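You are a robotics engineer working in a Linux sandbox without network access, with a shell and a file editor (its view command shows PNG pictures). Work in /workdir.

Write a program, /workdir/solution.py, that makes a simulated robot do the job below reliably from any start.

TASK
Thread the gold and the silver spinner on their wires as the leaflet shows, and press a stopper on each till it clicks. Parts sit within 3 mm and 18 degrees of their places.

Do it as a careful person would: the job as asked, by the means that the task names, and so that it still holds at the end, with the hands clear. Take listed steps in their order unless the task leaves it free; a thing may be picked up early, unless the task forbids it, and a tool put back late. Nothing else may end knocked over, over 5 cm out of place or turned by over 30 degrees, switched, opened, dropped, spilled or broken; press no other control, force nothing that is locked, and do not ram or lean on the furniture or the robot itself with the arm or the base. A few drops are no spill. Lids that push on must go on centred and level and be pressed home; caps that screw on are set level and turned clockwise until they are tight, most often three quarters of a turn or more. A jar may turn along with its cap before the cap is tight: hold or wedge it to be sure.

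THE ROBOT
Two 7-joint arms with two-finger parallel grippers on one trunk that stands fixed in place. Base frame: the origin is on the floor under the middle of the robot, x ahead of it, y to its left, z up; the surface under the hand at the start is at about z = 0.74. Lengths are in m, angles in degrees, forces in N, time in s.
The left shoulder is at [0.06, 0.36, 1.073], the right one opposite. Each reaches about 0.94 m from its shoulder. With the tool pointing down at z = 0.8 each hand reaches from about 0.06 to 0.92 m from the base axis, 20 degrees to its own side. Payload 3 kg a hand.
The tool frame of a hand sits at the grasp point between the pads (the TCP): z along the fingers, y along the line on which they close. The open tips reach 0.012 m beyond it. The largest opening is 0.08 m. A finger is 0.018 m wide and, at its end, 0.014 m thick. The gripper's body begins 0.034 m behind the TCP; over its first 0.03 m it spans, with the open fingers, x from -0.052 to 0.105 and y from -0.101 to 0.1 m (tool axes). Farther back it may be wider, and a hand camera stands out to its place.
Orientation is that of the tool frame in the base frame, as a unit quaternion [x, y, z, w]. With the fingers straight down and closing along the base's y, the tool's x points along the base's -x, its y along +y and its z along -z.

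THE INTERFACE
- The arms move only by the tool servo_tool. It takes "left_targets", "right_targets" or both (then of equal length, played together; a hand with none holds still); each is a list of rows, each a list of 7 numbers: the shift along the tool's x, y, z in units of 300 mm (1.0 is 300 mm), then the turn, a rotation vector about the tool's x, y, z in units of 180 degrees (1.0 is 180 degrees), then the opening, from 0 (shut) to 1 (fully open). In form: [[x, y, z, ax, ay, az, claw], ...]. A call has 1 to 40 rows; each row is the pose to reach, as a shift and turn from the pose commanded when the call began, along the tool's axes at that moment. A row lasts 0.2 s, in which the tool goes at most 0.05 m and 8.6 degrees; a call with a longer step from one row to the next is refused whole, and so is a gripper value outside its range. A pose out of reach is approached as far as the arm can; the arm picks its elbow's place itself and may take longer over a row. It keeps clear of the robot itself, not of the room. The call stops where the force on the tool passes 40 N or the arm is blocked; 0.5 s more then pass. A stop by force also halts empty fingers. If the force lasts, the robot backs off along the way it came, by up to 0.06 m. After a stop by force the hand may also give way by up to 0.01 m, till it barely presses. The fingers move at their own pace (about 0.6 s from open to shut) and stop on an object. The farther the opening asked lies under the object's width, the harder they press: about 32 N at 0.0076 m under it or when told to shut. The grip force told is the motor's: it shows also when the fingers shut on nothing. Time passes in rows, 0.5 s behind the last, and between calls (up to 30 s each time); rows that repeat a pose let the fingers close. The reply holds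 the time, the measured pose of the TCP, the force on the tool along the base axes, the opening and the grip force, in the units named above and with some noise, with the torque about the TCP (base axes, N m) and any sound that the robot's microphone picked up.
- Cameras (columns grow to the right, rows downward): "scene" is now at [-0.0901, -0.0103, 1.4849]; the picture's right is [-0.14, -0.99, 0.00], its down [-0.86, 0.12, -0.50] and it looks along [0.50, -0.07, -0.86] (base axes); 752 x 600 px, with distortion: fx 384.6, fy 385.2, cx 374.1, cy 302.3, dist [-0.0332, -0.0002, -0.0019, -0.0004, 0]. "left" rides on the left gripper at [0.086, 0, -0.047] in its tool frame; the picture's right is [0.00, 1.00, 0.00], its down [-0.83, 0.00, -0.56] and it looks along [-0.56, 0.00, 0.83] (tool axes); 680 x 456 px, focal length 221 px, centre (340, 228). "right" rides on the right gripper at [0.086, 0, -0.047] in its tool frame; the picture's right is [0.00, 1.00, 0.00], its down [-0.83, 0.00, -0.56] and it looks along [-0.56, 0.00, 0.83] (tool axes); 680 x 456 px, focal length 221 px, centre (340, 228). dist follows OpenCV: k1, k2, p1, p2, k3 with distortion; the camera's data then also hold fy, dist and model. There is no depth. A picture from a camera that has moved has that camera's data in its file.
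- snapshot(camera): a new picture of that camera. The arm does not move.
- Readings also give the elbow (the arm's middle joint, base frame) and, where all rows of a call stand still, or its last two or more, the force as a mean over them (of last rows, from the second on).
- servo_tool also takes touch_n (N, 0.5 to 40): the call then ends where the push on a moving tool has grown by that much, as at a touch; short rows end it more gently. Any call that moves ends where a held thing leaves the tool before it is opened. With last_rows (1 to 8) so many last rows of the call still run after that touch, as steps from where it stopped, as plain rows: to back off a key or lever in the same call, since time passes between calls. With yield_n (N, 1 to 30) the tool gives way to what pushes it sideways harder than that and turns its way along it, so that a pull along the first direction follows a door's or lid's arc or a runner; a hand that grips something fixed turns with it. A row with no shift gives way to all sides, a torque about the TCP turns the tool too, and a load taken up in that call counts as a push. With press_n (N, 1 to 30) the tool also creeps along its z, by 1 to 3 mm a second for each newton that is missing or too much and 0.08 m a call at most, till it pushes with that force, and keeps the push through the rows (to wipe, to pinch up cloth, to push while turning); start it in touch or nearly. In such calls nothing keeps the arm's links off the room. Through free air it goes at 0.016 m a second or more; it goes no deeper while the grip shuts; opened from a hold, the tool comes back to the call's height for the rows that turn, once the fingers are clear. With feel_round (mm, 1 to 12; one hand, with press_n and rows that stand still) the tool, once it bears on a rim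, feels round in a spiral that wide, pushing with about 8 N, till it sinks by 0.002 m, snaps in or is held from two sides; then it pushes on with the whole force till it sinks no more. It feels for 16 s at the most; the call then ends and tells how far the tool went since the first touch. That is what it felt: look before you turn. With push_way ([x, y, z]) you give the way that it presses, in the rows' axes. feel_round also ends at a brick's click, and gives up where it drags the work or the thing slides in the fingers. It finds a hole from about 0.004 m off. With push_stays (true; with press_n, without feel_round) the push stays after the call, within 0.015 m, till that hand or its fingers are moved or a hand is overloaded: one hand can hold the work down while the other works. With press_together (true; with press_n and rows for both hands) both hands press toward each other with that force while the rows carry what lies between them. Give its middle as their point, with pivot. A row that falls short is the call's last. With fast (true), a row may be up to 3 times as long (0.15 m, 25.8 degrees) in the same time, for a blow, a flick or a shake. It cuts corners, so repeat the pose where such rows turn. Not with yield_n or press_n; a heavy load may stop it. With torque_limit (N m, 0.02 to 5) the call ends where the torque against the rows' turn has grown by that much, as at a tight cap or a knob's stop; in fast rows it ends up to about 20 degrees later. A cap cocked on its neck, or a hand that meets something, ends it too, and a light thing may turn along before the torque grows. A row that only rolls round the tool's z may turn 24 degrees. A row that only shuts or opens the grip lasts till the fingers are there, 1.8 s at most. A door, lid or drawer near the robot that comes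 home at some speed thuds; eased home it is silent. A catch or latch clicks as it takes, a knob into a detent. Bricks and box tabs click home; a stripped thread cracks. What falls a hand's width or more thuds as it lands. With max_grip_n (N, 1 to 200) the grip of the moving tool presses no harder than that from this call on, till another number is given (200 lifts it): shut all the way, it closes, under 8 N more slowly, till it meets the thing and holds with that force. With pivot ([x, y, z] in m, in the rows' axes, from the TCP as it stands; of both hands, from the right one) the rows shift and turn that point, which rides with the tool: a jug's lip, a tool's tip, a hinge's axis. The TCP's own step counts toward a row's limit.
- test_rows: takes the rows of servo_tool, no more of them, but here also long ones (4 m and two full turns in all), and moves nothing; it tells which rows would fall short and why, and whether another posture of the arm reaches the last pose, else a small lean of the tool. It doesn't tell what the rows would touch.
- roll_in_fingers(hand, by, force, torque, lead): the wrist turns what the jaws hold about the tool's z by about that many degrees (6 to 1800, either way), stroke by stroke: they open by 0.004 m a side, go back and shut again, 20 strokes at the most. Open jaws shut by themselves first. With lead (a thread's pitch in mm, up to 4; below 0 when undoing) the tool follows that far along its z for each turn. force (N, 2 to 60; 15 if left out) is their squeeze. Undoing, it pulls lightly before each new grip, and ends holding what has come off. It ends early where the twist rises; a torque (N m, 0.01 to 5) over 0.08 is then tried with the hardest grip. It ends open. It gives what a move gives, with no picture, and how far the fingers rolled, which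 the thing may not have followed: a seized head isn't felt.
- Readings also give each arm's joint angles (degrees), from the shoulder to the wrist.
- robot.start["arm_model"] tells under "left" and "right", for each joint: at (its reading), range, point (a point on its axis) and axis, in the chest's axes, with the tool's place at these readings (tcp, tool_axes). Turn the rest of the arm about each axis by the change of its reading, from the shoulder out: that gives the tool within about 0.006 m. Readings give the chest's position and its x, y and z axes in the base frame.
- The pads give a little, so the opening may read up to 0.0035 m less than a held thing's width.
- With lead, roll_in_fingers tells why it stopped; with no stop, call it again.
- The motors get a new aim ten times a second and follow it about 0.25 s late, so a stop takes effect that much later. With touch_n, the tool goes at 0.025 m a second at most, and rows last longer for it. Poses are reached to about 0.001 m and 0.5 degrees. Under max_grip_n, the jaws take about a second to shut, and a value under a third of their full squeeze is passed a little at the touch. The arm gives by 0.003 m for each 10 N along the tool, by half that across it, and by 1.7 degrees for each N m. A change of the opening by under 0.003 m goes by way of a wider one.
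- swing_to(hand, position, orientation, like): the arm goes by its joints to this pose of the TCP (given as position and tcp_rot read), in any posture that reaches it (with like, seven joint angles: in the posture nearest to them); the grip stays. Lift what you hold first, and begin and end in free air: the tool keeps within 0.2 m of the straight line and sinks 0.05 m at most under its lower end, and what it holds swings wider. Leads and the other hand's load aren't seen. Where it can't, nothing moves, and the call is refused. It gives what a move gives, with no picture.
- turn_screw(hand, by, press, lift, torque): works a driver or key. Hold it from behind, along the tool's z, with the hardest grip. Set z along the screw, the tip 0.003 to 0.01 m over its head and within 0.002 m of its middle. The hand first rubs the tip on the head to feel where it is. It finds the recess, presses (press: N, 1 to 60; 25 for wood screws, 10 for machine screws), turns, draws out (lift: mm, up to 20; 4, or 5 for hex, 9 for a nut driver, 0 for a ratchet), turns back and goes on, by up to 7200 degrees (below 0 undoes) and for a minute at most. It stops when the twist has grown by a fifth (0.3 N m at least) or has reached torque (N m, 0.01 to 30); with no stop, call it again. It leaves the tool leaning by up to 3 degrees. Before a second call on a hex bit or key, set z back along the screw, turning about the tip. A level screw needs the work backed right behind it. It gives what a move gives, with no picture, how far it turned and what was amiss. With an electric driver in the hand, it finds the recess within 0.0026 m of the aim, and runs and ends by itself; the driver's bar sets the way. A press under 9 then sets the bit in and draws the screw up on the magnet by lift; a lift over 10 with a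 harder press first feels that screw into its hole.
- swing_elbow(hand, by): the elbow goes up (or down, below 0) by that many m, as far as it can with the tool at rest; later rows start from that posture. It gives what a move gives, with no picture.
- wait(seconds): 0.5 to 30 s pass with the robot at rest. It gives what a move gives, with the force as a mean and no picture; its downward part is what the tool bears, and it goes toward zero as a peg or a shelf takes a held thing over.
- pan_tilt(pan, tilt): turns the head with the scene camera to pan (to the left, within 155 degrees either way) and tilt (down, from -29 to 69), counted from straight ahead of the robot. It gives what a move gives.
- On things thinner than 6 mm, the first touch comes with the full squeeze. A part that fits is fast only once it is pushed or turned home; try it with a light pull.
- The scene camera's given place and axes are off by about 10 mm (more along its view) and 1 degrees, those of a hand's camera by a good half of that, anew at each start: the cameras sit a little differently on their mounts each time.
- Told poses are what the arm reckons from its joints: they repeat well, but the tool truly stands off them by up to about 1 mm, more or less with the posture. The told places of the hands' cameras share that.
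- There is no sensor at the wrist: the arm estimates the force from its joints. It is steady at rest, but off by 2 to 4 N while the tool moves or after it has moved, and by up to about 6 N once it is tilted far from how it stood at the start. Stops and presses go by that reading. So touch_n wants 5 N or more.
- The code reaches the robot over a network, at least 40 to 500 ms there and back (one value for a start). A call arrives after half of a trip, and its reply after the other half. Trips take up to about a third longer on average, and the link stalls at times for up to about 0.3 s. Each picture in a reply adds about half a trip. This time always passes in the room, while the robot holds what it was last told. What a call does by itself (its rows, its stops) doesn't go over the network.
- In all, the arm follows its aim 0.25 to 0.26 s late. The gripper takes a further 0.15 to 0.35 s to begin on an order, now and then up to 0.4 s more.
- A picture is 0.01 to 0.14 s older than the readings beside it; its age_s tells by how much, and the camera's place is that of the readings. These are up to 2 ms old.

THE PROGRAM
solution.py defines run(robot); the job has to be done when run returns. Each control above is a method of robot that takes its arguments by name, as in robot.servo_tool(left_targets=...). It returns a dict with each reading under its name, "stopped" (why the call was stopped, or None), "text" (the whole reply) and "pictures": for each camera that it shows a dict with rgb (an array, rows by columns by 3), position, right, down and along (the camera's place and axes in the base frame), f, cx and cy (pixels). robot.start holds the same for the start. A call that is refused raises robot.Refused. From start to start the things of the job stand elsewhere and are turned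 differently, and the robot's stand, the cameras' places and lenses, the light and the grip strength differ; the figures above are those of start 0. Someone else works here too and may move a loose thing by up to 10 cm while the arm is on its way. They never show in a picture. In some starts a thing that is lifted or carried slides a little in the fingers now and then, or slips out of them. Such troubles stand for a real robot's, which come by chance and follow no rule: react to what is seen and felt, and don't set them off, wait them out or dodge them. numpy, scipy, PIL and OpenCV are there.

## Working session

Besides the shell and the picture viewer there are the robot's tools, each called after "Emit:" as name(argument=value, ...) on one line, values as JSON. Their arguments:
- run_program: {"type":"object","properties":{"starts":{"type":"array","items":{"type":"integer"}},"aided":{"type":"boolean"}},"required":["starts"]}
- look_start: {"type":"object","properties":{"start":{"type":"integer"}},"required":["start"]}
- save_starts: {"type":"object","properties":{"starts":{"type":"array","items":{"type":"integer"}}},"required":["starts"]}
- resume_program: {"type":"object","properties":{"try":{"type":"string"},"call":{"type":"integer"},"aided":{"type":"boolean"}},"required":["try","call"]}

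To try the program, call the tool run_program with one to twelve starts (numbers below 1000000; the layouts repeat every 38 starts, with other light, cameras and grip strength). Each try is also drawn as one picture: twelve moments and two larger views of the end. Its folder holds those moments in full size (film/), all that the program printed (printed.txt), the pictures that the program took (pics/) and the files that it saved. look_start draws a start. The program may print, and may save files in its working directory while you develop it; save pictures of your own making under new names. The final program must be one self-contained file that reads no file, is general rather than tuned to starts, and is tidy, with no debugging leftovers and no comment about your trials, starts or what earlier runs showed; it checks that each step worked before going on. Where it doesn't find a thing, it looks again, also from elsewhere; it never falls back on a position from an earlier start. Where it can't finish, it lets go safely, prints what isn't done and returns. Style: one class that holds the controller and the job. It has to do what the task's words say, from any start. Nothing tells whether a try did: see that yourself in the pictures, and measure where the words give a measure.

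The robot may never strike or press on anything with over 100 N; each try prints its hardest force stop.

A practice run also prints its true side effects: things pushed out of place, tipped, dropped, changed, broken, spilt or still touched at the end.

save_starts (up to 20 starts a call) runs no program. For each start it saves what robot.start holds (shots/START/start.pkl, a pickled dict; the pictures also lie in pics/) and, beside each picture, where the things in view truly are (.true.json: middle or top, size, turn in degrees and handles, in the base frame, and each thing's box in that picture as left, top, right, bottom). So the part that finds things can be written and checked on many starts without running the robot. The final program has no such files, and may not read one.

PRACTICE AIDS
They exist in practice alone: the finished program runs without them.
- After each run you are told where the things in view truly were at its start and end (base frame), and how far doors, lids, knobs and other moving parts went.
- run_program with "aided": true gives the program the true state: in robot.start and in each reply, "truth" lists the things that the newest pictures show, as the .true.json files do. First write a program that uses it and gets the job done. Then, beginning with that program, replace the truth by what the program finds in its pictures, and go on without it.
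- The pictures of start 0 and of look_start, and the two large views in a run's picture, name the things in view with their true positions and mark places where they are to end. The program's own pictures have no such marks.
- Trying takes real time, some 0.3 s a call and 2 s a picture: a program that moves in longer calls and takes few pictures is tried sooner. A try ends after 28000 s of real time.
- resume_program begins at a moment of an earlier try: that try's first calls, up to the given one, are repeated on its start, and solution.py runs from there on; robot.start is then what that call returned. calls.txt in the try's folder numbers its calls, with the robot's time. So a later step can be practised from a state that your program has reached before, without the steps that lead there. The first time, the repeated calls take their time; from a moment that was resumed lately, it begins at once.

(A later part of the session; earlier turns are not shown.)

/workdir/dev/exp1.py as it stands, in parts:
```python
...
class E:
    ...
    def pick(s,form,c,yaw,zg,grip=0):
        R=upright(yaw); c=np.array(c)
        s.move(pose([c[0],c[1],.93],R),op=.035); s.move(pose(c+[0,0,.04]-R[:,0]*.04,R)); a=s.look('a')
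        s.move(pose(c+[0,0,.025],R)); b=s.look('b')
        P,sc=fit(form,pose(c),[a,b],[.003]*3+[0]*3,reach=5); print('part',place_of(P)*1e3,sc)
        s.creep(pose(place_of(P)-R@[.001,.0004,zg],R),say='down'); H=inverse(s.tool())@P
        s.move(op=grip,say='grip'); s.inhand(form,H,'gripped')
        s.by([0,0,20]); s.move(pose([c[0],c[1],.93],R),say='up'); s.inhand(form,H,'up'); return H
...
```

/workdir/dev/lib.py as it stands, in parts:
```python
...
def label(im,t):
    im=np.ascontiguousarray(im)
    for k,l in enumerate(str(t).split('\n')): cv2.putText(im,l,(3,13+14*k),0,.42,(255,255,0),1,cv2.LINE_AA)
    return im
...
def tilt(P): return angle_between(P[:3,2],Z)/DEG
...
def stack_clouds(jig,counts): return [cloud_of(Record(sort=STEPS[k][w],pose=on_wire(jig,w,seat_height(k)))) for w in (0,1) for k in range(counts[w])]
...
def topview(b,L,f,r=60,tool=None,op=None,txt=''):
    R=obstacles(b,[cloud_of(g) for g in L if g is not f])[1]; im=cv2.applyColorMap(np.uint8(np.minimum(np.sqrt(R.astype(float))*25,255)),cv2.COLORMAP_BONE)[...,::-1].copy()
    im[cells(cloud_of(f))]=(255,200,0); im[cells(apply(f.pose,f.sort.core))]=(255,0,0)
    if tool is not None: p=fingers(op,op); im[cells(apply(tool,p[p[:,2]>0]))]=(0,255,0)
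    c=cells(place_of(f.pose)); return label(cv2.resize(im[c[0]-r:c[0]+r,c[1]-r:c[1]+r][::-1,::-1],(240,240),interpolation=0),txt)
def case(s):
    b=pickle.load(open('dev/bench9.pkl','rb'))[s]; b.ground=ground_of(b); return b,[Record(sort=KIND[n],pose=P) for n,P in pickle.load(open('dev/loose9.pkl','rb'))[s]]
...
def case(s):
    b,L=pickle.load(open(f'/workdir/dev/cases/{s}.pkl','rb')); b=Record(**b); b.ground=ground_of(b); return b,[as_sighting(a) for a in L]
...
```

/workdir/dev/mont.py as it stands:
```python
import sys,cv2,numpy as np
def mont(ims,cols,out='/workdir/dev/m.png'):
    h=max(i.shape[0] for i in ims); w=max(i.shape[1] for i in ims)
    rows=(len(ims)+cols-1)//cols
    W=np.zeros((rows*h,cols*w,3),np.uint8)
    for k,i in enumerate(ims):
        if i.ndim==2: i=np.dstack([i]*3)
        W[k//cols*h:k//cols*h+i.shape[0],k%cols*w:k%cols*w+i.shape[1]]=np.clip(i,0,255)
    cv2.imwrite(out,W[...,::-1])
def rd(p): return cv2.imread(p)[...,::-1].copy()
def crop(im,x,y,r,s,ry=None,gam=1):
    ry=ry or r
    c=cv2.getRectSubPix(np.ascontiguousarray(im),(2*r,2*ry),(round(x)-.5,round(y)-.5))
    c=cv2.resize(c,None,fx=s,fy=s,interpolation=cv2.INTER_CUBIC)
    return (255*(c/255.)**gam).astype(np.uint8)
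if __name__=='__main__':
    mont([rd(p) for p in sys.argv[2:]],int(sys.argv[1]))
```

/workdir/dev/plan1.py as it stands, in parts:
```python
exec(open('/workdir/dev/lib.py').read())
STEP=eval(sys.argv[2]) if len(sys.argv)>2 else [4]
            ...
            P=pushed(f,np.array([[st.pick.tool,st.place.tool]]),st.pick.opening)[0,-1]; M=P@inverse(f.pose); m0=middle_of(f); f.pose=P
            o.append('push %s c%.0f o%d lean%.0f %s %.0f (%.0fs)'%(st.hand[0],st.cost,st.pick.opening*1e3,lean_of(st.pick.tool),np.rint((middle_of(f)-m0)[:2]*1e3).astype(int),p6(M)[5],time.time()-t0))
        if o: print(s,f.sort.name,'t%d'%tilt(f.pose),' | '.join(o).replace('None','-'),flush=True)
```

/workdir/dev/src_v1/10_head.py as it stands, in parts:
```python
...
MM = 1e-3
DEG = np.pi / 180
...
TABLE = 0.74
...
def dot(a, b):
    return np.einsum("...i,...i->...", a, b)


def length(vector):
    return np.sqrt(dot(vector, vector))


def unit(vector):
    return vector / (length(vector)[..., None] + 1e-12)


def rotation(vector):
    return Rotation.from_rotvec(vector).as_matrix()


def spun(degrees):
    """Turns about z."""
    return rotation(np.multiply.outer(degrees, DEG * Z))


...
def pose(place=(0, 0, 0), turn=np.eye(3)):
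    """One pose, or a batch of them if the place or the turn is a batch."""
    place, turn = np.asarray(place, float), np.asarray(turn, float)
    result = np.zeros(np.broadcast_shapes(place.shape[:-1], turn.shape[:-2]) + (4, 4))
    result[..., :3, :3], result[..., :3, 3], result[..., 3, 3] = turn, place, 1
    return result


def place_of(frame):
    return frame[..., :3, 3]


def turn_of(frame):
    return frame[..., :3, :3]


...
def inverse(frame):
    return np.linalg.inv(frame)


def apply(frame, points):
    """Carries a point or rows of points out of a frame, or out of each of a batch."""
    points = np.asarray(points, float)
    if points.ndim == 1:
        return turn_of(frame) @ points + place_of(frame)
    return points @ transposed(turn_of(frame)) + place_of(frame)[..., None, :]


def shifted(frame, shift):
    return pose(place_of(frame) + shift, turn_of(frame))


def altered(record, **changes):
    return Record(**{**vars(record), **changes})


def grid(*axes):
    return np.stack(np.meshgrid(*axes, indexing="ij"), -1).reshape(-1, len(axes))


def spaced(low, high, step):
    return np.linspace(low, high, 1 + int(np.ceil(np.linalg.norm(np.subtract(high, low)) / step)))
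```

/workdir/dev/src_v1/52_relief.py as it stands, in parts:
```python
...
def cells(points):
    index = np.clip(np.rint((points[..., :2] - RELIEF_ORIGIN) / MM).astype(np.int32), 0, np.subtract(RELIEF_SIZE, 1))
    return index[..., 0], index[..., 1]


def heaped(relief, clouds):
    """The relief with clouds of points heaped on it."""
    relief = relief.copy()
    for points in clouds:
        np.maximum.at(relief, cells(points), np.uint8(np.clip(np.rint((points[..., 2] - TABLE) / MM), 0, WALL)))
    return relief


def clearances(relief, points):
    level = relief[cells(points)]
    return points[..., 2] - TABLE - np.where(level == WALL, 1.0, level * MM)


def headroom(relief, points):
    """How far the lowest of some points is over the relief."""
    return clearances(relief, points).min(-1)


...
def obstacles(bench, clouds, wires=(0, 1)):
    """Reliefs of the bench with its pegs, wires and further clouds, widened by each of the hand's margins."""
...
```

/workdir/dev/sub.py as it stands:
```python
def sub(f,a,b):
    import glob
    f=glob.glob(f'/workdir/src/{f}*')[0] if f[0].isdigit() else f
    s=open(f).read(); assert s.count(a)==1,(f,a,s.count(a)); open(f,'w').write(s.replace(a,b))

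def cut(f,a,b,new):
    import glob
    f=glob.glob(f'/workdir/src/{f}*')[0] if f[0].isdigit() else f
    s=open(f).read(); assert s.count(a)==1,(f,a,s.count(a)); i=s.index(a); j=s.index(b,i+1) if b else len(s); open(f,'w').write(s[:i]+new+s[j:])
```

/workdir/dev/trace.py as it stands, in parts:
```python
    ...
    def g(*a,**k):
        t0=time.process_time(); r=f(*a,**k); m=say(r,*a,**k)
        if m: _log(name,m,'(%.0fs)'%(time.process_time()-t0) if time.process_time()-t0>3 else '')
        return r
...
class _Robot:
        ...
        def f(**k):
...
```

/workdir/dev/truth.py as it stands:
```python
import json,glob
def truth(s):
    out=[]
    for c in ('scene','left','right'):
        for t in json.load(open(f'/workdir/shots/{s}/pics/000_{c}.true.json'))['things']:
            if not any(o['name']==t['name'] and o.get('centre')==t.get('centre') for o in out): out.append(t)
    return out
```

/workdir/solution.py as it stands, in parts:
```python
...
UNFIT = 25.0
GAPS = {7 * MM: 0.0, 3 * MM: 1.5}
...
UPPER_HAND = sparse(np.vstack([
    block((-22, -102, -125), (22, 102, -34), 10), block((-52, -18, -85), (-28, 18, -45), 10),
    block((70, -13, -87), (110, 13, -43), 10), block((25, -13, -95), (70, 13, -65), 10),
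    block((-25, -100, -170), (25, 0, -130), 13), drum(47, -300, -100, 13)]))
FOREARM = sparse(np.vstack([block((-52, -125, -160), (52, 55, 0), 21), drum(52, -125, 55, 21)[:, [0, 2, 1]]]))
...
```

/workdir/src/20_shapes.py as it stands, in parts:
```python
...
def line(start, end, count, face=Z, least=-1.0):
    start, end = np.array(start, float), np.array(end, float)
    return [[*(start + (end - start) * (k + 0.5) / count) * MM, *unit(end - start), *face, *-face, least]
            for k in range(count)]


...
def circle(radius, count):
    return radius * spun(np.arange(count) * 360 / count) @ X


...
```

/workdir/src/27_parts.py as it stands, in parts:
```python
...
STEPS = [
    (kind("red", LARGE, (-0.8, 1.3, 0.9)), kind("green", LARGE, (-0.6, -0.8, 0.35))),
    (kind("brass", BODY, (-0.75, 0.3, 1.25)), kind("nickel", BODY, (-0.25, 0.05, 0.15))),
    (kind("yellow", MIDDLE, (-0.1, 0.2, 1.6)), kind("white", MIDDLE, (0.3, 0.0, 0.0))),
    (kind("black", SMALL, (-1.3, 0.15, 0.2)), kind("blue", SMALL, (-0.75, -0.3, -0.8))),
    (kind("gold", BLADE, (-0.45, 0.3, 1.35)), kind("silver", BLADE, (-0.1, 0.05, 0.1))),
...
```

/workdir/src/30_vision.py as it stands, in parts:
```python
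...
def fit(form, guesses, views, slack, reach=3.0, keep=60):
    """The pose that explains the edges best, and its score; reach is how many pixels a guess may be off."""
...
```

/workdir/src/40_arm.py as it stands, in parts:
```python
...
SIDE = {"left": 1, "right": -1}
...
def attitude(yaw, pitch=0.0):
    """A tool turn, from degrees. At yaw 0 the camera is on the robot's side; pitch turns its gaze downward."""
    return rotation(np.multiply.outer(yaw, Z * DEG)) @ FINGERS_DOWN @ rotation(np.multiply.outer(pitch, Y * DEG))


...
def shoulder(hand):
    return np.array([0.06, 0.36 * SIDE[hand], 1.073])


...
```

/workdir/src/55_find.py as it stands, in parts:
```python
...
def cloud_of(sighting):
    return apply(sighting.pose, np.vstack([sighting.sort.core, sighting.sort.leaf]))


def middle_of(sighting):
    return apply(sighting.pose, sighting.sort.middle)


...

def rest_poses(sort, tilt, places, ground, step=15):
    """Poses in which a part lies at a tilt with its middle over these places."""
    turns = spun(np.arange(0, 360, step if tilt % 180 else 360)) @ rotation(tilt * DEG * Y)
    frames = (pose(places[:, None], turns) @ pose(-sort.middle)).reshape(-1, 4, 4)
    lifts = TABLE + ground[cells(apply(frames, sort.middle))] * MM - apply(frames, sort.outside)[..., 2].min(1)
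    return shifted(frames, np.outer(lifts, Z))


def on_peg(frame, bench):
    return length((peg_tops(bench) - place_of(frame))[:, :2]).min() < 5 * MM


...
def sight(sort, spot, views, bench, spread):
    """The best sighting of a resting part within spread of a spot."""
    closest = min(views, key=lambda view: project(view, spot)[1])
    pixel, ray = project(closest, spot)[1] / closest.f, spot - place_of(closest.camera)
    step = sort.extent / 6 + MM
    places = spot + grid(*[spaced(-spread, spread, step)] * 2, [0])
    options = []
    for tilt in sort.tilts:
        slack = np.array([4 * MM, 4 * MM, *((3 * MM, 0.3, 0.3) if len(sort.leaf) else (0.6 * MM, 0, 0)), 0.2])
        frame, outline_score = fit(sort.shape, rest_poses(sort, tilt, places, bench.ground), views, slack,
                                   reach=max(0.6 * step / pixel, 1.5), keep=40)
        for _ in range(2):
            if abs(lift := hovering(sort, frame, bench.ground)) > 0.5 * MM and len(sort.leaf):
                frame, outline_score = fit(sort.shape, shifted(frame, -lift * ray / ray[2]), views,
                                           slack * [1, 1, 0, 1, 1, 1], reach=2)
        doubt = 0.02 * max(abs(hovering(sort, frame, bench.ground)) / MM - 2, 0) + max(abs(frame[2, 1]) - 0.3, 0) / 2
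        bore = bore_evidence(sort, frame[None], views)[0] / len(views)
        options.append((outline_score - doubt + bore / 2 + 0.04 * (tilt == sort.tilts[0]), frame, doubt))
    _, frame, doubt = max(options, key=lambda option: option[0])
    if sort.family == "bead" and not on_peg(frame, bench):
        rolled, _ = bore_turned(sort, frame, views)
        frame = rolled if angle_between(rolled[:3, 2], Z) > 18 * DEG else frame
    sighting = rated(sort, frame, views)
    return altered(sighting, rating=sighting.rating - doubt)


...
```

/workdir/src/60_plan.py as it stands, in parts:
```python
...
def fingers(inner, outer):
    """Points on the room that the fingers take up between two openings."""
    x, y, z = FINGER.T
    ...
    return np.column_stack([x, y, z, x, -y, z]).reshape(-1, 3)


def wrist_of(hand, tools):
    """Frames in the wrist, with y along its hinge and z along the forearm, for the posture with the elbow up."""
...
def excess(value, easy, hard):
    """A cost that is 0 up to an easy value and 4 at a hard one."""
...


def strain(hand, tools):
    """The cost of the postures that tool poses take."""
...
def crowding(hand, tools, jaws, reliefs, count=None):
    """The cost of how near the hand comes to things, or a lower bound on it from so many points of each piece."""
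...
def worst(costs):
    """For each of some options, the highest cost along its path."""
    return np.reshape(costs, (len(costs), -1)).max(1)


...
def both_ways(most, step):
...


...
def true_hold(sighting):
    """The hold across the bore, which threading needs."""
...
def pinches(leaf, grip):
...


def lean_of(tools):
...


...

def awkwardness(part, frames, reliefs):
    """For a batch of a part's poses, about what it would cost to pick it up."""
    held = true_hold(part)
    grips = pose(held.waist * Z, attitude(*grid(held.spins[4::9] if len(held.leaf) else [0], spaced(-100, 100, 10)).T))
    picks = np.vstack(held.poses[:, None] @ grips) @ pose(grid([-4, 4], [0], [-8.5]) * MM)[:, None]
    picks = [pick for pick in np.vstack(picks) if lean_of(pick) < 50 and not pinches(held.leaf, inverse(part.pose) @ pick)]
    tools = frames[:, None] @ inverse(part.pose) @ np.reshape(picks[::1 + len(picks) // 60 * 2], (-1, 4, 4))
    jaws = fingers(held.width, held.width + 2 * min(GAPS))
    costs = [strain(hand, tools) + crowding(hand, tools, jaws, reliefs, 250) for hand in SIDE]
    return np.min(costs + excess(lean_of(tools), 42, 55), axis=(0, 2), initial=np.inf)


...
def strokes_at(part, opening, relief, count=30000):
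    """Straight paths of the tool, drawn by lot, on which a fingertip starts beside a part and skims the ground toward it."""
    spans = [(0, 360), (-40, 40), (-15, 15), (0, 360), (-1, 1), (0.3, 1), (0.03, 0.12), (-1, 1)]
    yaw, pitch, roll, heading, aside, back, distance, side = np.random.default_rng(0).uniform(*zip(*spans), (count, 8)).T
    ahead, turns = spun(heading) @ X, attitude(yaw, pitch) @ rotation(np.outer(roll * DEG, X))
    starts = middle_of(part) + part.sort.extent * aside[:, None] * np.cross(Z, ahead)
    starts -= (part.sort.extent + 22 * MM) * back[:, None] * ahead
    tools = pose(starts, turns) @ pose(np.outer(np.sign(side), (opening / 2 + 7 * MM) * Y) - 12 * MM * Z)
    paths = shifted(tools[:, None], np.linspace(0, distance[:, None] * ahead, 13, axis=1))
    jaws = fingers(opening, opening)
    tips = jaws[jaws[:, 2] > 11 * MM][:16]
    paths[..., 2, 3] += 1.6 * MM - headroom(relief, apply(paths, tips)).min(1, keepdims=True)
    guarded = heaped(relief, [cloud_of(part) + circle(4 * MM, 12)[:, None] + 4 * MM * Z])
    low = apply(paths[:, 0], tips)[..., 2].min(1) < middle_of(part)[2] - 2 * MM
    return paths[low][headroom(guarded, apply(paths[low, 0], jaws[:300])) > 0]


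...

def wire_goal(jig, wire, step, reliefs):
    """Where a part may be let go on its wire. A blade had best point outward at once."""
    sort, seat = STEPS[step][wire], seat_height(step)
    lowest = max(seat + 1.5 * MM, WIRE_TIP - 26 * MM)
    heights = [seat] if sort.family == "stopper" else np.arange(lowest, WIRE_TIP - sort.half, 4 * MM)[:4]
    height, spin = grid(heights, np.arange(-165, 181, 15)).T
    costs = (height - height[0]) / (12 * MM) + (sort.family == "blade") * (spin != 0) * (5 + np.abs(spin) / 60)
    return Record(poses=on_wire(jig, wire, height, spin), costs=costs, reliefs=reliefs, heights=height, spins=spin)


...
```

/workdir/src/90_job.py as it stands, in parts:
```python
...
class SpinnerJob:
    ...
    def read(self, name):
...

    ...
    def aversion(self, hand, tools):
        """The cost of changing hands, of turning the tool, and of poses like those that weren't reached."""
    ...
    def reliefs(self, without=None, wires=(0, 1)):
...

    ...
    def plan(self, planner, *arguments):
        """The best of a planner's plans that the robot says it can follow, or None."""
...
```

```bash
cd /workdir && cat > /tmp/e1.py <<'EOF'
import sys; sys.path.insert(0,'/workdir/dev')
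from sub import *
sub('60','< middle_of(part)[2] - 2 * MM','< cloud_of(part)[:, 2].max() - 6 * MM')
sub('60','return np.reshape(costs, (len(costs), -1)).max(1)','return costs.max(tuple(range(1, costs.ndim)))')
EOF
python /tmp/e1.py; export OMP_NUM_THREADS=1; (python dev/plan1.py '[13,15,6,11]' & python dev/plan1.py '[20,37,35,3]' ; wait) 2>&1 | cut -c1-330
```

```text
13 silver blade t40 d - r - | push r c6 o6 lean17 [-17  35] -108 (9s) | DIRECT l c11.0(3.3,3.4) p30>70 w7 o[-6.  9.]
20 silver blade t40 d - r - | push r c1 o6 lean7 [-11 -45] 90 (14s) | DIRECT r c4.9(0.3,2.7) p0>40 w7 o[-3.  8.]
15 gold blade t41 d - r - | push l c19 o78 lean33 [13 25] 55 (5s) | d - r 7 | push l c15 o6 lean28 [-1 -5] 25 (6s) | d 10 r 2
37 silver blade t40 d - r - | push r c33 o78 lean6 [0 0] 0 (7s) | d - r - | push r c33 o78 lean6 [0 0] 0 (7s) | d - r - | push r c33 o78 lean6 [0 0] 0 (6s) | d - r - | push r c33 o78 lean6 [0 0] 0 (7s)
6 silver blade t48 d - r 15 | push r c23 o78 lean17 [-11   5] 52 (6s) | d - r 14 | push r c22 o78 lean7 [0 8] 21 (8s) | d - r 13 | push r c22 o78 lean3 [0 0] 0 (9s) | d - r 13 | push r c22 o78 lean3 [0 0] 0 (10s)
35 gold blade t52 d - r - | push l c24 o78 lean3 [-20  22] 42 (7s) | d - r - | push l c23 o78 lean2 [-12   9] 72 (8s) | d - r 0
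11 gold blade t42 d - r - | push l c8 o78 lean32 [-18  40] 118 (12s) | DIRECT l c11.8(2.0,7.2) p3>-40 w7 o[3. 9.]
3 gold blade t122 d - r 7 | push l c18 o78 lean24 [-2 34] -63 (6s) | d - r 8 | push l c12 o78 lean39 [ -7 -19] -54 (7s) | DIRECT l c17.7(4.9,10.7) p42>-80 w7 o[-3.  8.]
```

```bash
cd /workdir && export OMP_NUM_THREADS=1; cat > dev/top0.py <<'EOF'
exec(open('/workdir/dev/lib.py').read())
ims=[]
for s,name in eval(sys.argv[1]):
    b,L=case(s); f=max([f for f in L if f.sort.name.startswith(name)],key=lambda f:f.pose[0,3])
    ims.append(topview(b,[g for g in L if any(g.sort is d for st in STEPS[4:] for d in st)],f,r=110,txt='%d %s t%d\n%s'%(s,name,tilt(f.pose),np.rint(middle_of(f)*1e3))))
mont(ims,4)
EOF
python dev/top0.py "[(6,'silver'),(7,'gold'),(15,'gold'),(35,'gold'),(37,'silver'),(3,'gold'),(11,'gold'),(13,'silver'),(5,'grey'),(8,'nickel'),(20,'silver')]"
```

```text
(no output)
```

View /workdir/dev/m.png

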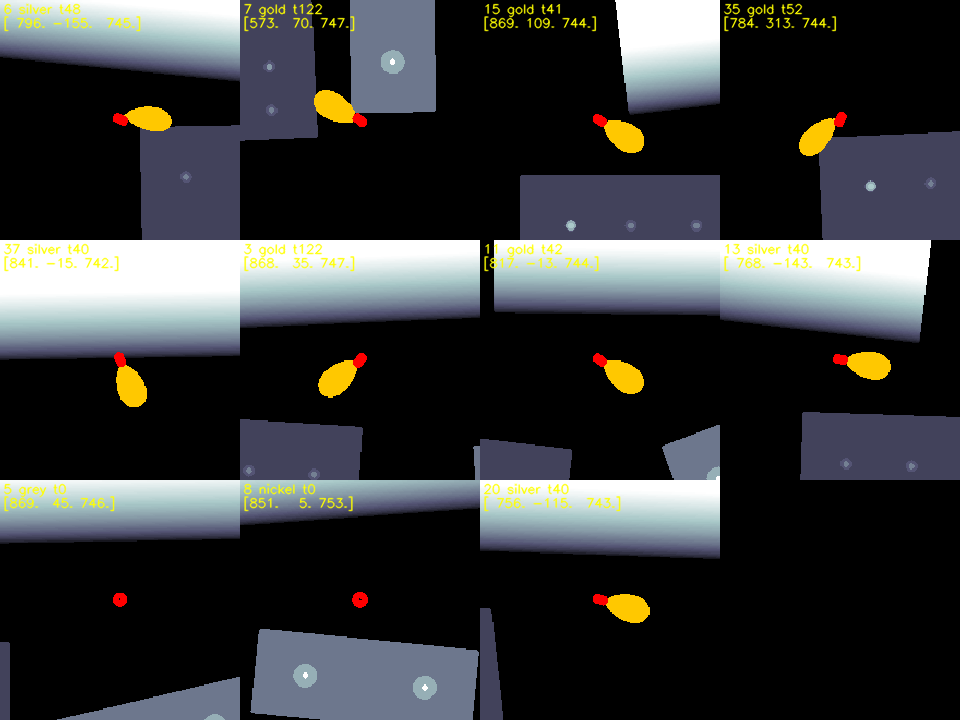

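```bash
cd /workdir && cat > /tmp/e1.py <<'EOF'
import sys; sys.path.insert(0,'/workdir/dev')
from sub import *
cut('60','def awkwardness(','def wire_goal(','')
open('/workdir/src/65_push.py','w').write('''# ---------------------------------------------------------------- planning pushes
# A stroke is a straight and level path of the tool on which a fingertip skims the ground toward a part.

PUSHING = (6 * MM, 78 * MM)  # the openings at which the fingers push together and singly
# The spans of a stroke's figures: the tool's yaw, pitch and roll, which finger leads, the heading,
# how far beside and before the part it begins (in shares of the part's size) and its length.
STROKE_SPANS = np.array([(-30, 390), (-45, 45), (-15, 15), (-1, 1), (-30, 390), (-1, 1), (0.3, 1), (0.03, 0.13)])


def awkwardness(part, frames, reliefs):
    """For a batch of a part's poses, about what it would cost to pick it up."""
    held = true_hold(part)
    spin, pitch, offset = grid(both_ways(25, 25) if len(held.leaf) else [0], spaced(-105, 105, 15), [-4, 4]).T
    grips = pose(held.waist * Z, attitude(spin, pitch)) @ pose((np.outer(offset, X) - 8.5 * Z) * MM)
    grips = inverse(part.pose) @ held.poses[::2, None] @ grips
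    costs = 12 * np.sin(spin * DEG) ** 2 + excess(lean_of(part.pose @ grips), 42, 55)
    usable = (costs < 6) & ~np.array([[pinches(held.leaf, grip) for grip in row] for row in grips])
    tools, jaws, least = frames[:, None] @ grips[usable], fingers(held.width, held.width + 2 * min(GAPS)), np.inf
    for hand in SIDE:
        postures = costs[usable] + strain(hand, tools)
        likely = np.arange(len(tools))[:, None], np.argsort(postures + crowding(hand, tools, jaws, reliefs, 16))[:, :5]
        least = np.minimum(least, np.min(postures[likely] + crowding(hand, tools[likely], jaws, reliefs, 300), 1, initial=1e6))
    return least


def pushed(part, paths, opening):
    """For each of some strokes, the poses through which it takes a part: the spot that is touched goes along."""
    frames, stride = [np.tile(part.pose, (len(paths), 1, 1))], place_of(paths[:, -1] - paths[:, 0]) / 80
    for count in range(80):
        points, middle = apply(frames[-1], part.sort.outside), apply(frames[-1], part.sort.middle)
        x, y, z = np.moveaxis(apply(inverse(shifted(paths[:, 0], count * stride)), points), -1, 0)
        touched = (np.abs(x) < 9 * MM) & (np.abs(np.abs(y) - opening / 2 - 7 * MM) < 7.5 * MM) & (z < 13 * MM)
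        weights = touched / np.maximum(touched.sum(1, keepdims=True), 1)
        arm = np.einsum("np,npi->ni", weights, points - middle[:, None]) * [1, 1, 0]
        turn = np.cross(arm, stride) / ((part.sort.extent / 2) ** 2 + dot(arm, arm))[:, None]
        shift = touched.any(1)[:, None] * stride - np.cross(turn, arm)
        frames.append(pose(middle + shift, rotation(turn)) @ pose(-middle) @ frames[-1])
    return np.stack(frames[::5], 1)


def strokes_for(figures, part, opening, relief):
    """The strokes that rows of figures describe, and which of them begin clear of the part and low enough to meet it."""
    yaw, pitch, roll, side, heading, aside, before, distance = figures.T
    ahead, turns = spun(heading) @ X, attitude(yaw, pitch) @ rotation(np.outer(roll * DEG, X))
    starts = (middle_of(part) + part.sort.extent * aside[:, None] * np.cross(Z, ahead)
              - (part.sort.extent + 22 * MM) * before[:, None] * ahead)
    tools = pose(starts, turns) @ pose(np.outer(np.sign(side), (opening / 2 + 7 * MM) * Y) - 12 * MM * Z)
    paths = shifted(tools[:, None], np.linspace(0, distance[:, None] * ahead, 13, axis=1))
    jaws, cloud = fingers(opening, opening), cloud_of(part)
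    tips = apply(paths, jaws[jaws[:, 2] > 11 * MM][:16])
    lifts = 1.6 * MM - headroom(relief, tips).min(1)
    paths[..., 2, 3] += lifts[:, None]
    clear = headroom(heaped(relief, [cloud + circle(4 * MM, 12)[:, None] + 4 * MM * Z]), apply(paths[:, 0], jaws[:300])) > 0
    return paths, clear & (tips[..., 2].min((1, 2)) + lifts < cloud[:, 2].max() - 6 * MM)


def rate_strokes(hand, opening, paths, costs, part, reliefs):
    """The full costs of the likelier strokes, which tell above all how hard it is to grip the part afterward."""
    jaws, ends = fingers(opening, opening), paths[:, [0, -1]]
    costs = costs + worst(strain(hand, ends) + lean_of(ends) / 20)
    some = np.flatnonzero(costs < 12)
    some = some[costs[some] + worst(crowding(hand, ends[some], jaws, reliefs, 250)) < 12][:200]
    totals = np.full(len(paths), np.inf)
    totals[some] = [costs[index] + crowding(hand, paths[index], jaws, reliefs).max() for index in some]
    for sway in (2 * MM, -2 * MM)[:2 * len(some)]:
        astray = sway * np.cross(Z, unit(place_of(paths[some, -1:] - paths[some, :1])))
        frames = pushed(part, shifted(paths[some], astray), opening)
        jams = np.count_nonzero(clearances(reliefs[1], apply(frames, part.sort.outside)) < -2.5 * MM, axis=-1)
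        idle = length(apply(frames[:, -1], part.sort.outside) - apply(part.pose, part.sort.outside)).max(1) < 10 * MM
        totals[some] += (jams.max(1) - jams[:, 0]) / 2 + UNFIT * idle + 2 * np.log1p(awkwardness(part, frames[:, -1], reliefs))
    return totals


def plan_push(part, reliefs, aversion):
    """A stroke that pushes a part to where it is easier to grip, or None.

    Strokes are drawn by lot, and then again and again ever closer round the best ones.
    """
    lots, (low, high), plans = np.random.default_rng(0), STROKE_SPANS.T, []
    for opening, hand in itertools.product(PUSHING, SIDE):
        figures = lots.uniform(low, high, (15000, len(low)))
        for spread in (0.08, 0.04, 0):
            paths, usable = strokes_for(figures, part, opening, reliefs[3])
            costs = rate_strokes(hand, opening, paths, np.where(usable, aversion(hand, paths[:, 0]), np.inf), part, reliefs)
            best = np.argsort(costs)[:12]
            (start, *_, end), cost = paths[best[0]], costs[best[0]] + 20 * opening
            plans.append(Record(hand=hand, pick=Record(tool=start, opening=opening, cost=cost / 3), place=Record(tool=end)))
            figures = np.clip(lots.normal(np.tile(figures[best], (150, 1)), spread * (high - low)), low, high)
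    return min((plan for plan in plans if plan.pick.cost < UNFIT / 2), key=lambda plan: plan.pick.cost, default=None)


''')
sub('/workdir/dev/plan1.py','st.hand[0],st.cost','st.hand[0],st.pick.cost*3')
EOF
python /tmp/e1.py; export OMP_NUM_THREADS=1; (python dev/plan1.py '[13,15,6,11,7]' & python dev/plan1.py '[20,37,35,3]' ;python dev/plan1.py '[5,8]' '[1,6]'; wait) 2>&1 | cut -c1-330
```

```text
13 silver blade t40 d - r - | push r c2 o6 lean15 [  0 -58] 81 (26s) | DIRECT r c5.2(2.3,1.0) p0>-40 w7 o[3. 8.]
20 silver blade t40 d - r - | push r c1 o6 lean7 [-18 -37] 137 (29s) | DIRECT r c4.9(0.3,2.7) p0>40 w7 o[-3.  8.]
37 silver blade t40 d - r - | push r c20 o78 lean8 [-18  46] -135 (21s) | d - r 19 | push r c15 o78 lean4 [-5 14] -73 (27s) | d 9 r 3
15 gold blade t41 d - r - | push l c17 o6 lean16 [ -4 -16] 52 (14s) | d 20 r 7 | push l c16 o78 lean22 [ 2 -9] 12 (13s) | d 17 r 9 | push l c17 o6 lean26 [4 9] -12 (14s) | d - r 7 | push l c19 o6 lean38 [ 0 32] 38 (15s)
35 gold blade t52 d - r - | push l c24 o6 lean1 [-6 11] 49 (18s) | d - r 0
3 gold blade t122 d - r 7 | push l c14 o6 lean43 [-17 -31] -74 (20s) | d - r 6
5 grey stopper t0 d - r - | push l c31 o78 lean11 [15  7] -1 (15s) | d - r - | NOPUSH
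8 nickel body t0 d - r - | NOPUSH
6 silver blade t48 d - r 15 | push r c23 o6 lean12 [ 4 38] 134 (21s) | d - r 12 | push r c22 o6 lean2 [19 -4] 31 (30s) | d - r - | push r c23 o6 lean16 [ 6 18] -44 (24s) | d - r 12 | push r c22 o6 lean7 [ 0 -9] 45 (28s)
11 gold blade t42 d - r - | push l c8 o6 lean38 [-33  25] 125 (29s) | DIRECT l c11.4(1.6,7.2) p3>-40 w7 o[3. 9.]
7 gold blade t122 d - r - | push l c7 o6 lean17 [-42 -83] 12 (32s) | DIRECT r c14.8(1.4,10.7) p43>-80 w7 o[-5.  8.]
```

```bash
cd /workdir && export OMP_NUM_THREADS=1; cat > /tmp/a.py <<'EOF'
exec(open('/workdir/dev/lib.py').read())
ims=[]
for s,name in [(6,'silver'),(15,'gold'),(37,'silver'),(5,'grey'),(8,'nickel'),(3,'gold')]:
    b,L=case(s); f=max([f for f in L if f.sort.name.startswith(name)],key=lambda f:f.pose[0,3])
    step=[k for k,st in enumerate(STEPS) if any(f.sort is d for d in st)][0]
    R=obstacles(b,[cloud_of(g) for g in L if g is not f and any(g.sort is d for st in STEPS[step+1:] for d in st)]+stack_clouds(b.jig,[step,step]))
    im=cv2.applyColorMap(np.uint8(np.minimum(np.sqrt(R[1].astype(float))*25,255)),cv2.COLORMAP_BONE)[...,::-1].copy()
    m=middle_of(f); G=grid(spaced(-.16,.1,.02),spaced(-.2,.2,.02),[0]); G=G[R[6][cells(G+m)]==0]; yaws=np.arange(0,360,30 if step==4 else 360)
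    print(s,f.pose[:3,:3].round(2).tolist())
    for a in yaws:
        F=pose(G+m,spun(a))@pose(-m)@f.pose; A=awkwardness(f,F,R)
        for g,P,c in zip(G+m,F,A):
            if c<12:
                p=np.array(cells(g))[::-1]; q=np.array(cells(g+.008*unit((place_of(P)-g+1e-5*X)*[1,1,0])))[::-1]; cv2.line(im,p.tolist(),q.tolist(),(0,255,0) if c<5 else (255,120,0),1)
    im[cells(cloud_of(f))]=(255,200,0); im[cells(apply(f.pose,f.sort.core))]=(255,0,0); c=cells(m)
    ims.append(label(im[c[0]-280:c[0]+120,c[1]-220:c[1]+220][::-1,::-1],str(s)))
mont(ims,3)
EOF
python /tmp/a.py
```

```text
6 [[0.33, 0.88, 0.34], [-0.74, 0.02, 0.67], [0.59, -0.47, 0.66]]
15 [[-0.39, 0.84, 0.36], [-0.64, -0.53, 0.55], [0.66, -0.02, 0.75]]
37 [[-0.71, 0.37, 0.6], [-0.26, -0.93, 0.26], [0.65, 0.03, 0.76]]
5 [[1.0, 0.0, -0.0], [-0.0, 1.0, -0.0], [0.0, 0.0, 1.0]]
8 [[1.0, -0.0, -0.0], [0.0, 1.0, -0.0], [0.0, 0.0, 1.0]]
3 [[-0.24, 0.72, 0.65], [0.52, 0.66, -0.54], [-0.82, 0.21, -0.54]]
```

View /workdir/dev/m.png

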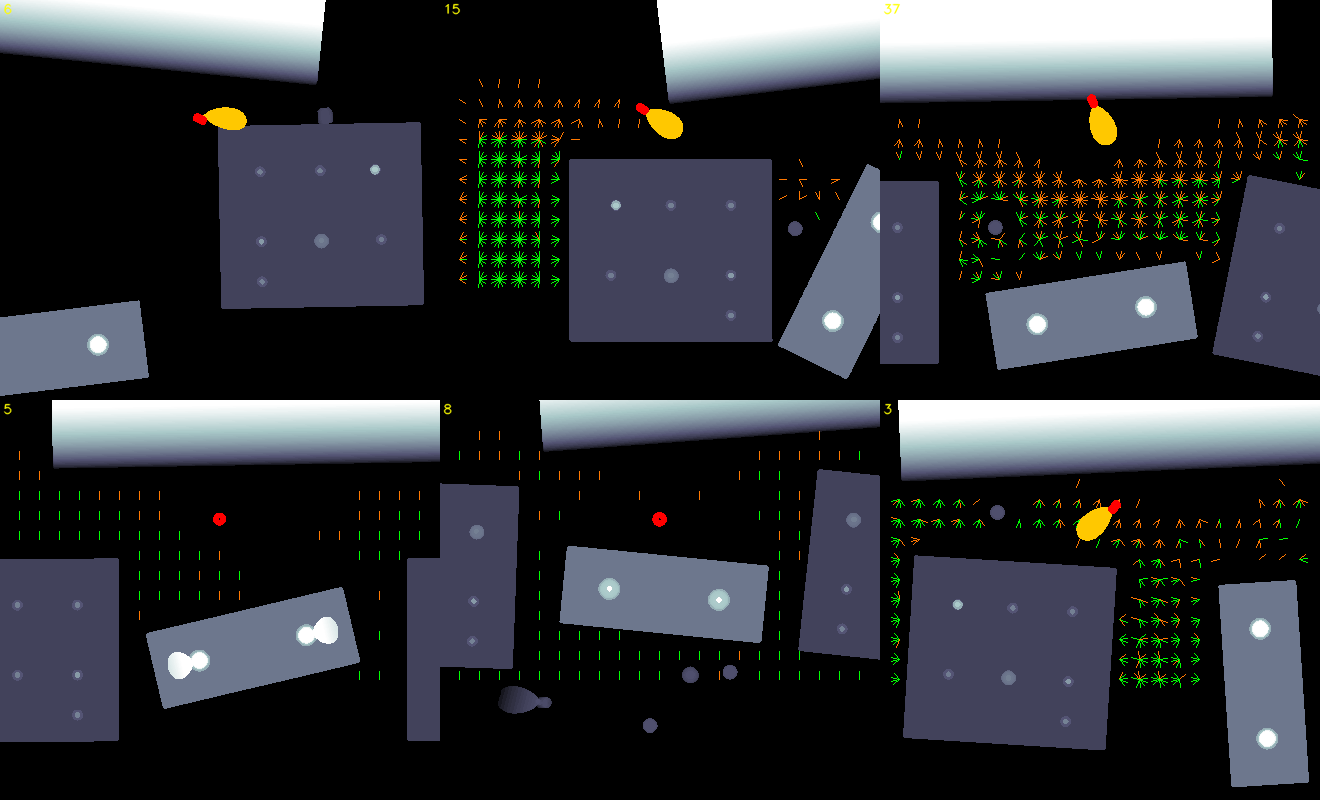

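```bash
cd /workdir && cat > /tmp/e1.py <<'EOF'
import sys; sys.path.insert(0,'/workdir/dev')
from sub import *
cut('55','def rest_poses(','def on_peg(','''def rest_poses(sort, places, yaws, tilt, ground):
    """Poses in which a part lies with its middle over these places, at these yaws and a tilt (in degrees)."""
    frames = (pose(places, spun(yaws) @ rotation(tilt * DEG * Y)) @ pose(-sort.middle)).reshape(-1, 4, 4)
    lifts = TABLE + ground[cells(apply(frames, sort.middle))] * MM - apply(frames, sort.outside)[..., 2].min(1)
    return shifted(frames, np.outer(lifts, Z))


''')
sub('55','''        frame, outline_score = fit(sort.shape, rest_poses(sort, tilt, places, bench.ground), views, slack,
                                   reach=max(0.6 * step / pixel, 1.5), keep=40)''','''        guesses = rest_poses(sort, places[:, None], np.arange(0, 360, 15 if tilt % 180 else 360), tilt, bench.ground)
        frame, outline_score = fit(sort.shape, guesses, views, slack, reach=max(0.6 * step / pixel, 1.5), keep=40)''')
sub('65','''    """For a batch of a part's poses, about what it would cost to pick it up."""
    held = true_hold(part)
''','''    """About what it would cost to pick a part up, once it has come to rest from each of some poses."""
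    sort = part.sort
    tilt = min(sort.tilts, key=lambda tilt: abs(np.cos(tilt * DEG) - part.pose[2, 2]))
    across = turn_of(frames) @ (inverse(part.pose) @ true_hold(part).poses[0])[:3, 1]
    frames = rest_poses(sort, apply(frames, sort.middle), np.arctan2(-across[:, 0], across[:, 1]) / DEG, tilt, reliefs[1])
    part = altered(part, pose=frames[0])
    held = true_hold(part)
''')
EOF
python /tmp/e1.py; grep -n rest_poses src/*.py dev/*.py | cut -c1-100; export OMP_NUM_THREADS=1; python dev/plan1.py '[15,6,37,3,35]' 2>&1 | cut -c1-330 &
cat > /tmp/a.py <<'EOF'
exec(open('/workdir/dev/lib.py').read())
rng=np.random.default_rng(0)
for s,name in [(5,'grey'),(8,'nickel')]:
    b,L=case(s); f=max([f for f in L if f.sort.name.startswith(name)],key=lambda f:f.pose[0,3])
    step=[k for k,st in enumerate(STEPS) if any(f.sort is d for d in st)][0]
    for cnt in {step,0}:
      R=obstacles(b,[cloud_of(g) for g in L if g is not f and any(g.sort is d for st in STEPS[step+1:] for d in st)]+stack_clouds(b.jig,[cnt,cnt]))
      w=2*f.sort.radius; jaws=fingers(w,w+8*MM)
      for hand in SIDE:
        lo,hi=np.array([(-30,390),(-55,55),(-25,25),(-6,6),(3,9),(-3,3 if step==6 else 7)]).T; Q=rng.uniform(lo,hi,(8000,6))
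        for sp in (.05,.03,.01,0):
            T=pose(place_of(f.pose)+Q[:,5:]*MM*Z,attitude(Q[:,0],Q[:,1])@rotation(np.outer(Q[:,2]*DEG,X)))@pose(-(Q[:,3:4]*X+Q[:,4:5]*Z)*MM)
            c=strain(hand,T); ok=c<25; c[~ok]=999; c[ok]+=np.concatenate([crowding(hand,t,jaws,R) for t in np.array_split(T[ok],20)]); I=np.argsort(c)[:15]; q=Q[I[0]]; t=T[I[0]]
            Q=np.clip(rng.normal(np.tile(Q[I],(60,1)),sp*(hi-lo)),lo,hi)
        W=wrist_of(hand,t)
        print(s,cnt,hand,'cost %.1f strain %.1f'%(c.min(),strain(hand,t)),q.round(),'reach %.3f'%length(place_of(W)-shoulder(hand)),'tips %.1f upper %.1f arm %.1f'%tuple(1e3*np.array([headroom(R[1],apply(t,jaws)),headroom(R[6],apply(t,UPPER_HAND)),headroom(R[14],apply(W,FOREARM))])))
EOF
python /tmp/a.py; wait
```

```text
src/55_find.py:90:def rest_poses(sort, places, yaws, tilt, ground):
src/55_find.py:123:        guesses = rest_poses(sort, places[:, None], np.arange(0, 360, 15 if tilt 
src/65_push.py:15:    frames = rest_poses(sort, apply(frames, sort.middle), np.arctan2(-across[:, 0]
dev/body1.py:13:            F,sc=fit(body(q),rest_poses(BODY,c+grid([-.001,.001],[-.001,.001],[0]),b
dev/part0.py:7:        r=[fit(k.shape,G,W,[.004,.004,.003 if len(k.leaf) else .001]+([.2]*3 if len(k
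5 0 left cost 27.3 strain 22.3 [328. -14.   2.   2.   9.   2.] reach 0.746 tips 2.2 upper 6.3 arm 5.1
5 0 right cost 323.9 strain 23.9 [173.  32.   4.   1.   9.   2.] reach 0.748 tips -1.2 upper -2.7 arm -13.8
5 6 left cost 26.0 strain 21.4 [330. -13.   1.  -1.   8.   2.] reach 0.745 tips 1.7 upper 7.1 arm 4.7
5 6 right cost 317.3 strain 24.1 [183.  35.  -3.  -5.   8.   3.] reach 0.748 tips 2.4 upper 2.7 arm -15.4
8 0 left cost 14.4 strain 12.2 [172.  20.   1.  -3.   5.   5.] reach 0.732 tips 9.2 upper 4.3 arm 41.2
8 0 right cost 10.8 strain 8.7 [170.  20.  10.  -2.   5.   7.] reach 0.726 tips 7.6 upper 4.7 arm 32.5
8 1 left cost 13.7 strain 11.7 [356. -19.  -2.   0.   8.   5.] reach 0.732 tips 11.4 upper 5.3 arm 39.1
8 1 right cost 10.9 strain 8.9 [174.  17.  10.   6.   8.   6.] reach 0.726 tips 6.6 upper 7.7 arm 25.2
15 gold blade t41 d - r - | push l c16 o6 lean17 [ -1 -18] 58 (15s) | d 19 r 9 | push l c15 o78 lean18 [ 2 -9] 10 (15s) | d 17 r 7 | push l c16 o6 lean21 [-1 -6] 34 (15s) | d 10 r 5
6 silver blade t48 d - r 15 | push r c2 o6 lean16 [-13  -5] 45 (22s) | d - r - | push r c2 o6 lean8 [ 5 -3] -15 (23s) | d - r - | push r c3 o6 lean12 [-5  4] 17 (22s) | d - r - | push r c2 o6 lean11 [ 6 -3] -17 (23s)
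37 silver blade t40 d - r - | push r c13 o78 lean8 [-18  46] -135 (24s) | d - r 19 | push l c7 o78 lean11 [ 6 21] -61 (26s) | d - r 3
3 gold blade t122 d - r 7 | push l c15 o6 lean36 [-40 -60] -81 (22s) | d - r 2
35 gold blade t52 d - r - | push l c1 o6 lean3 [-19  64] 146 (19s) | d - r 0
```

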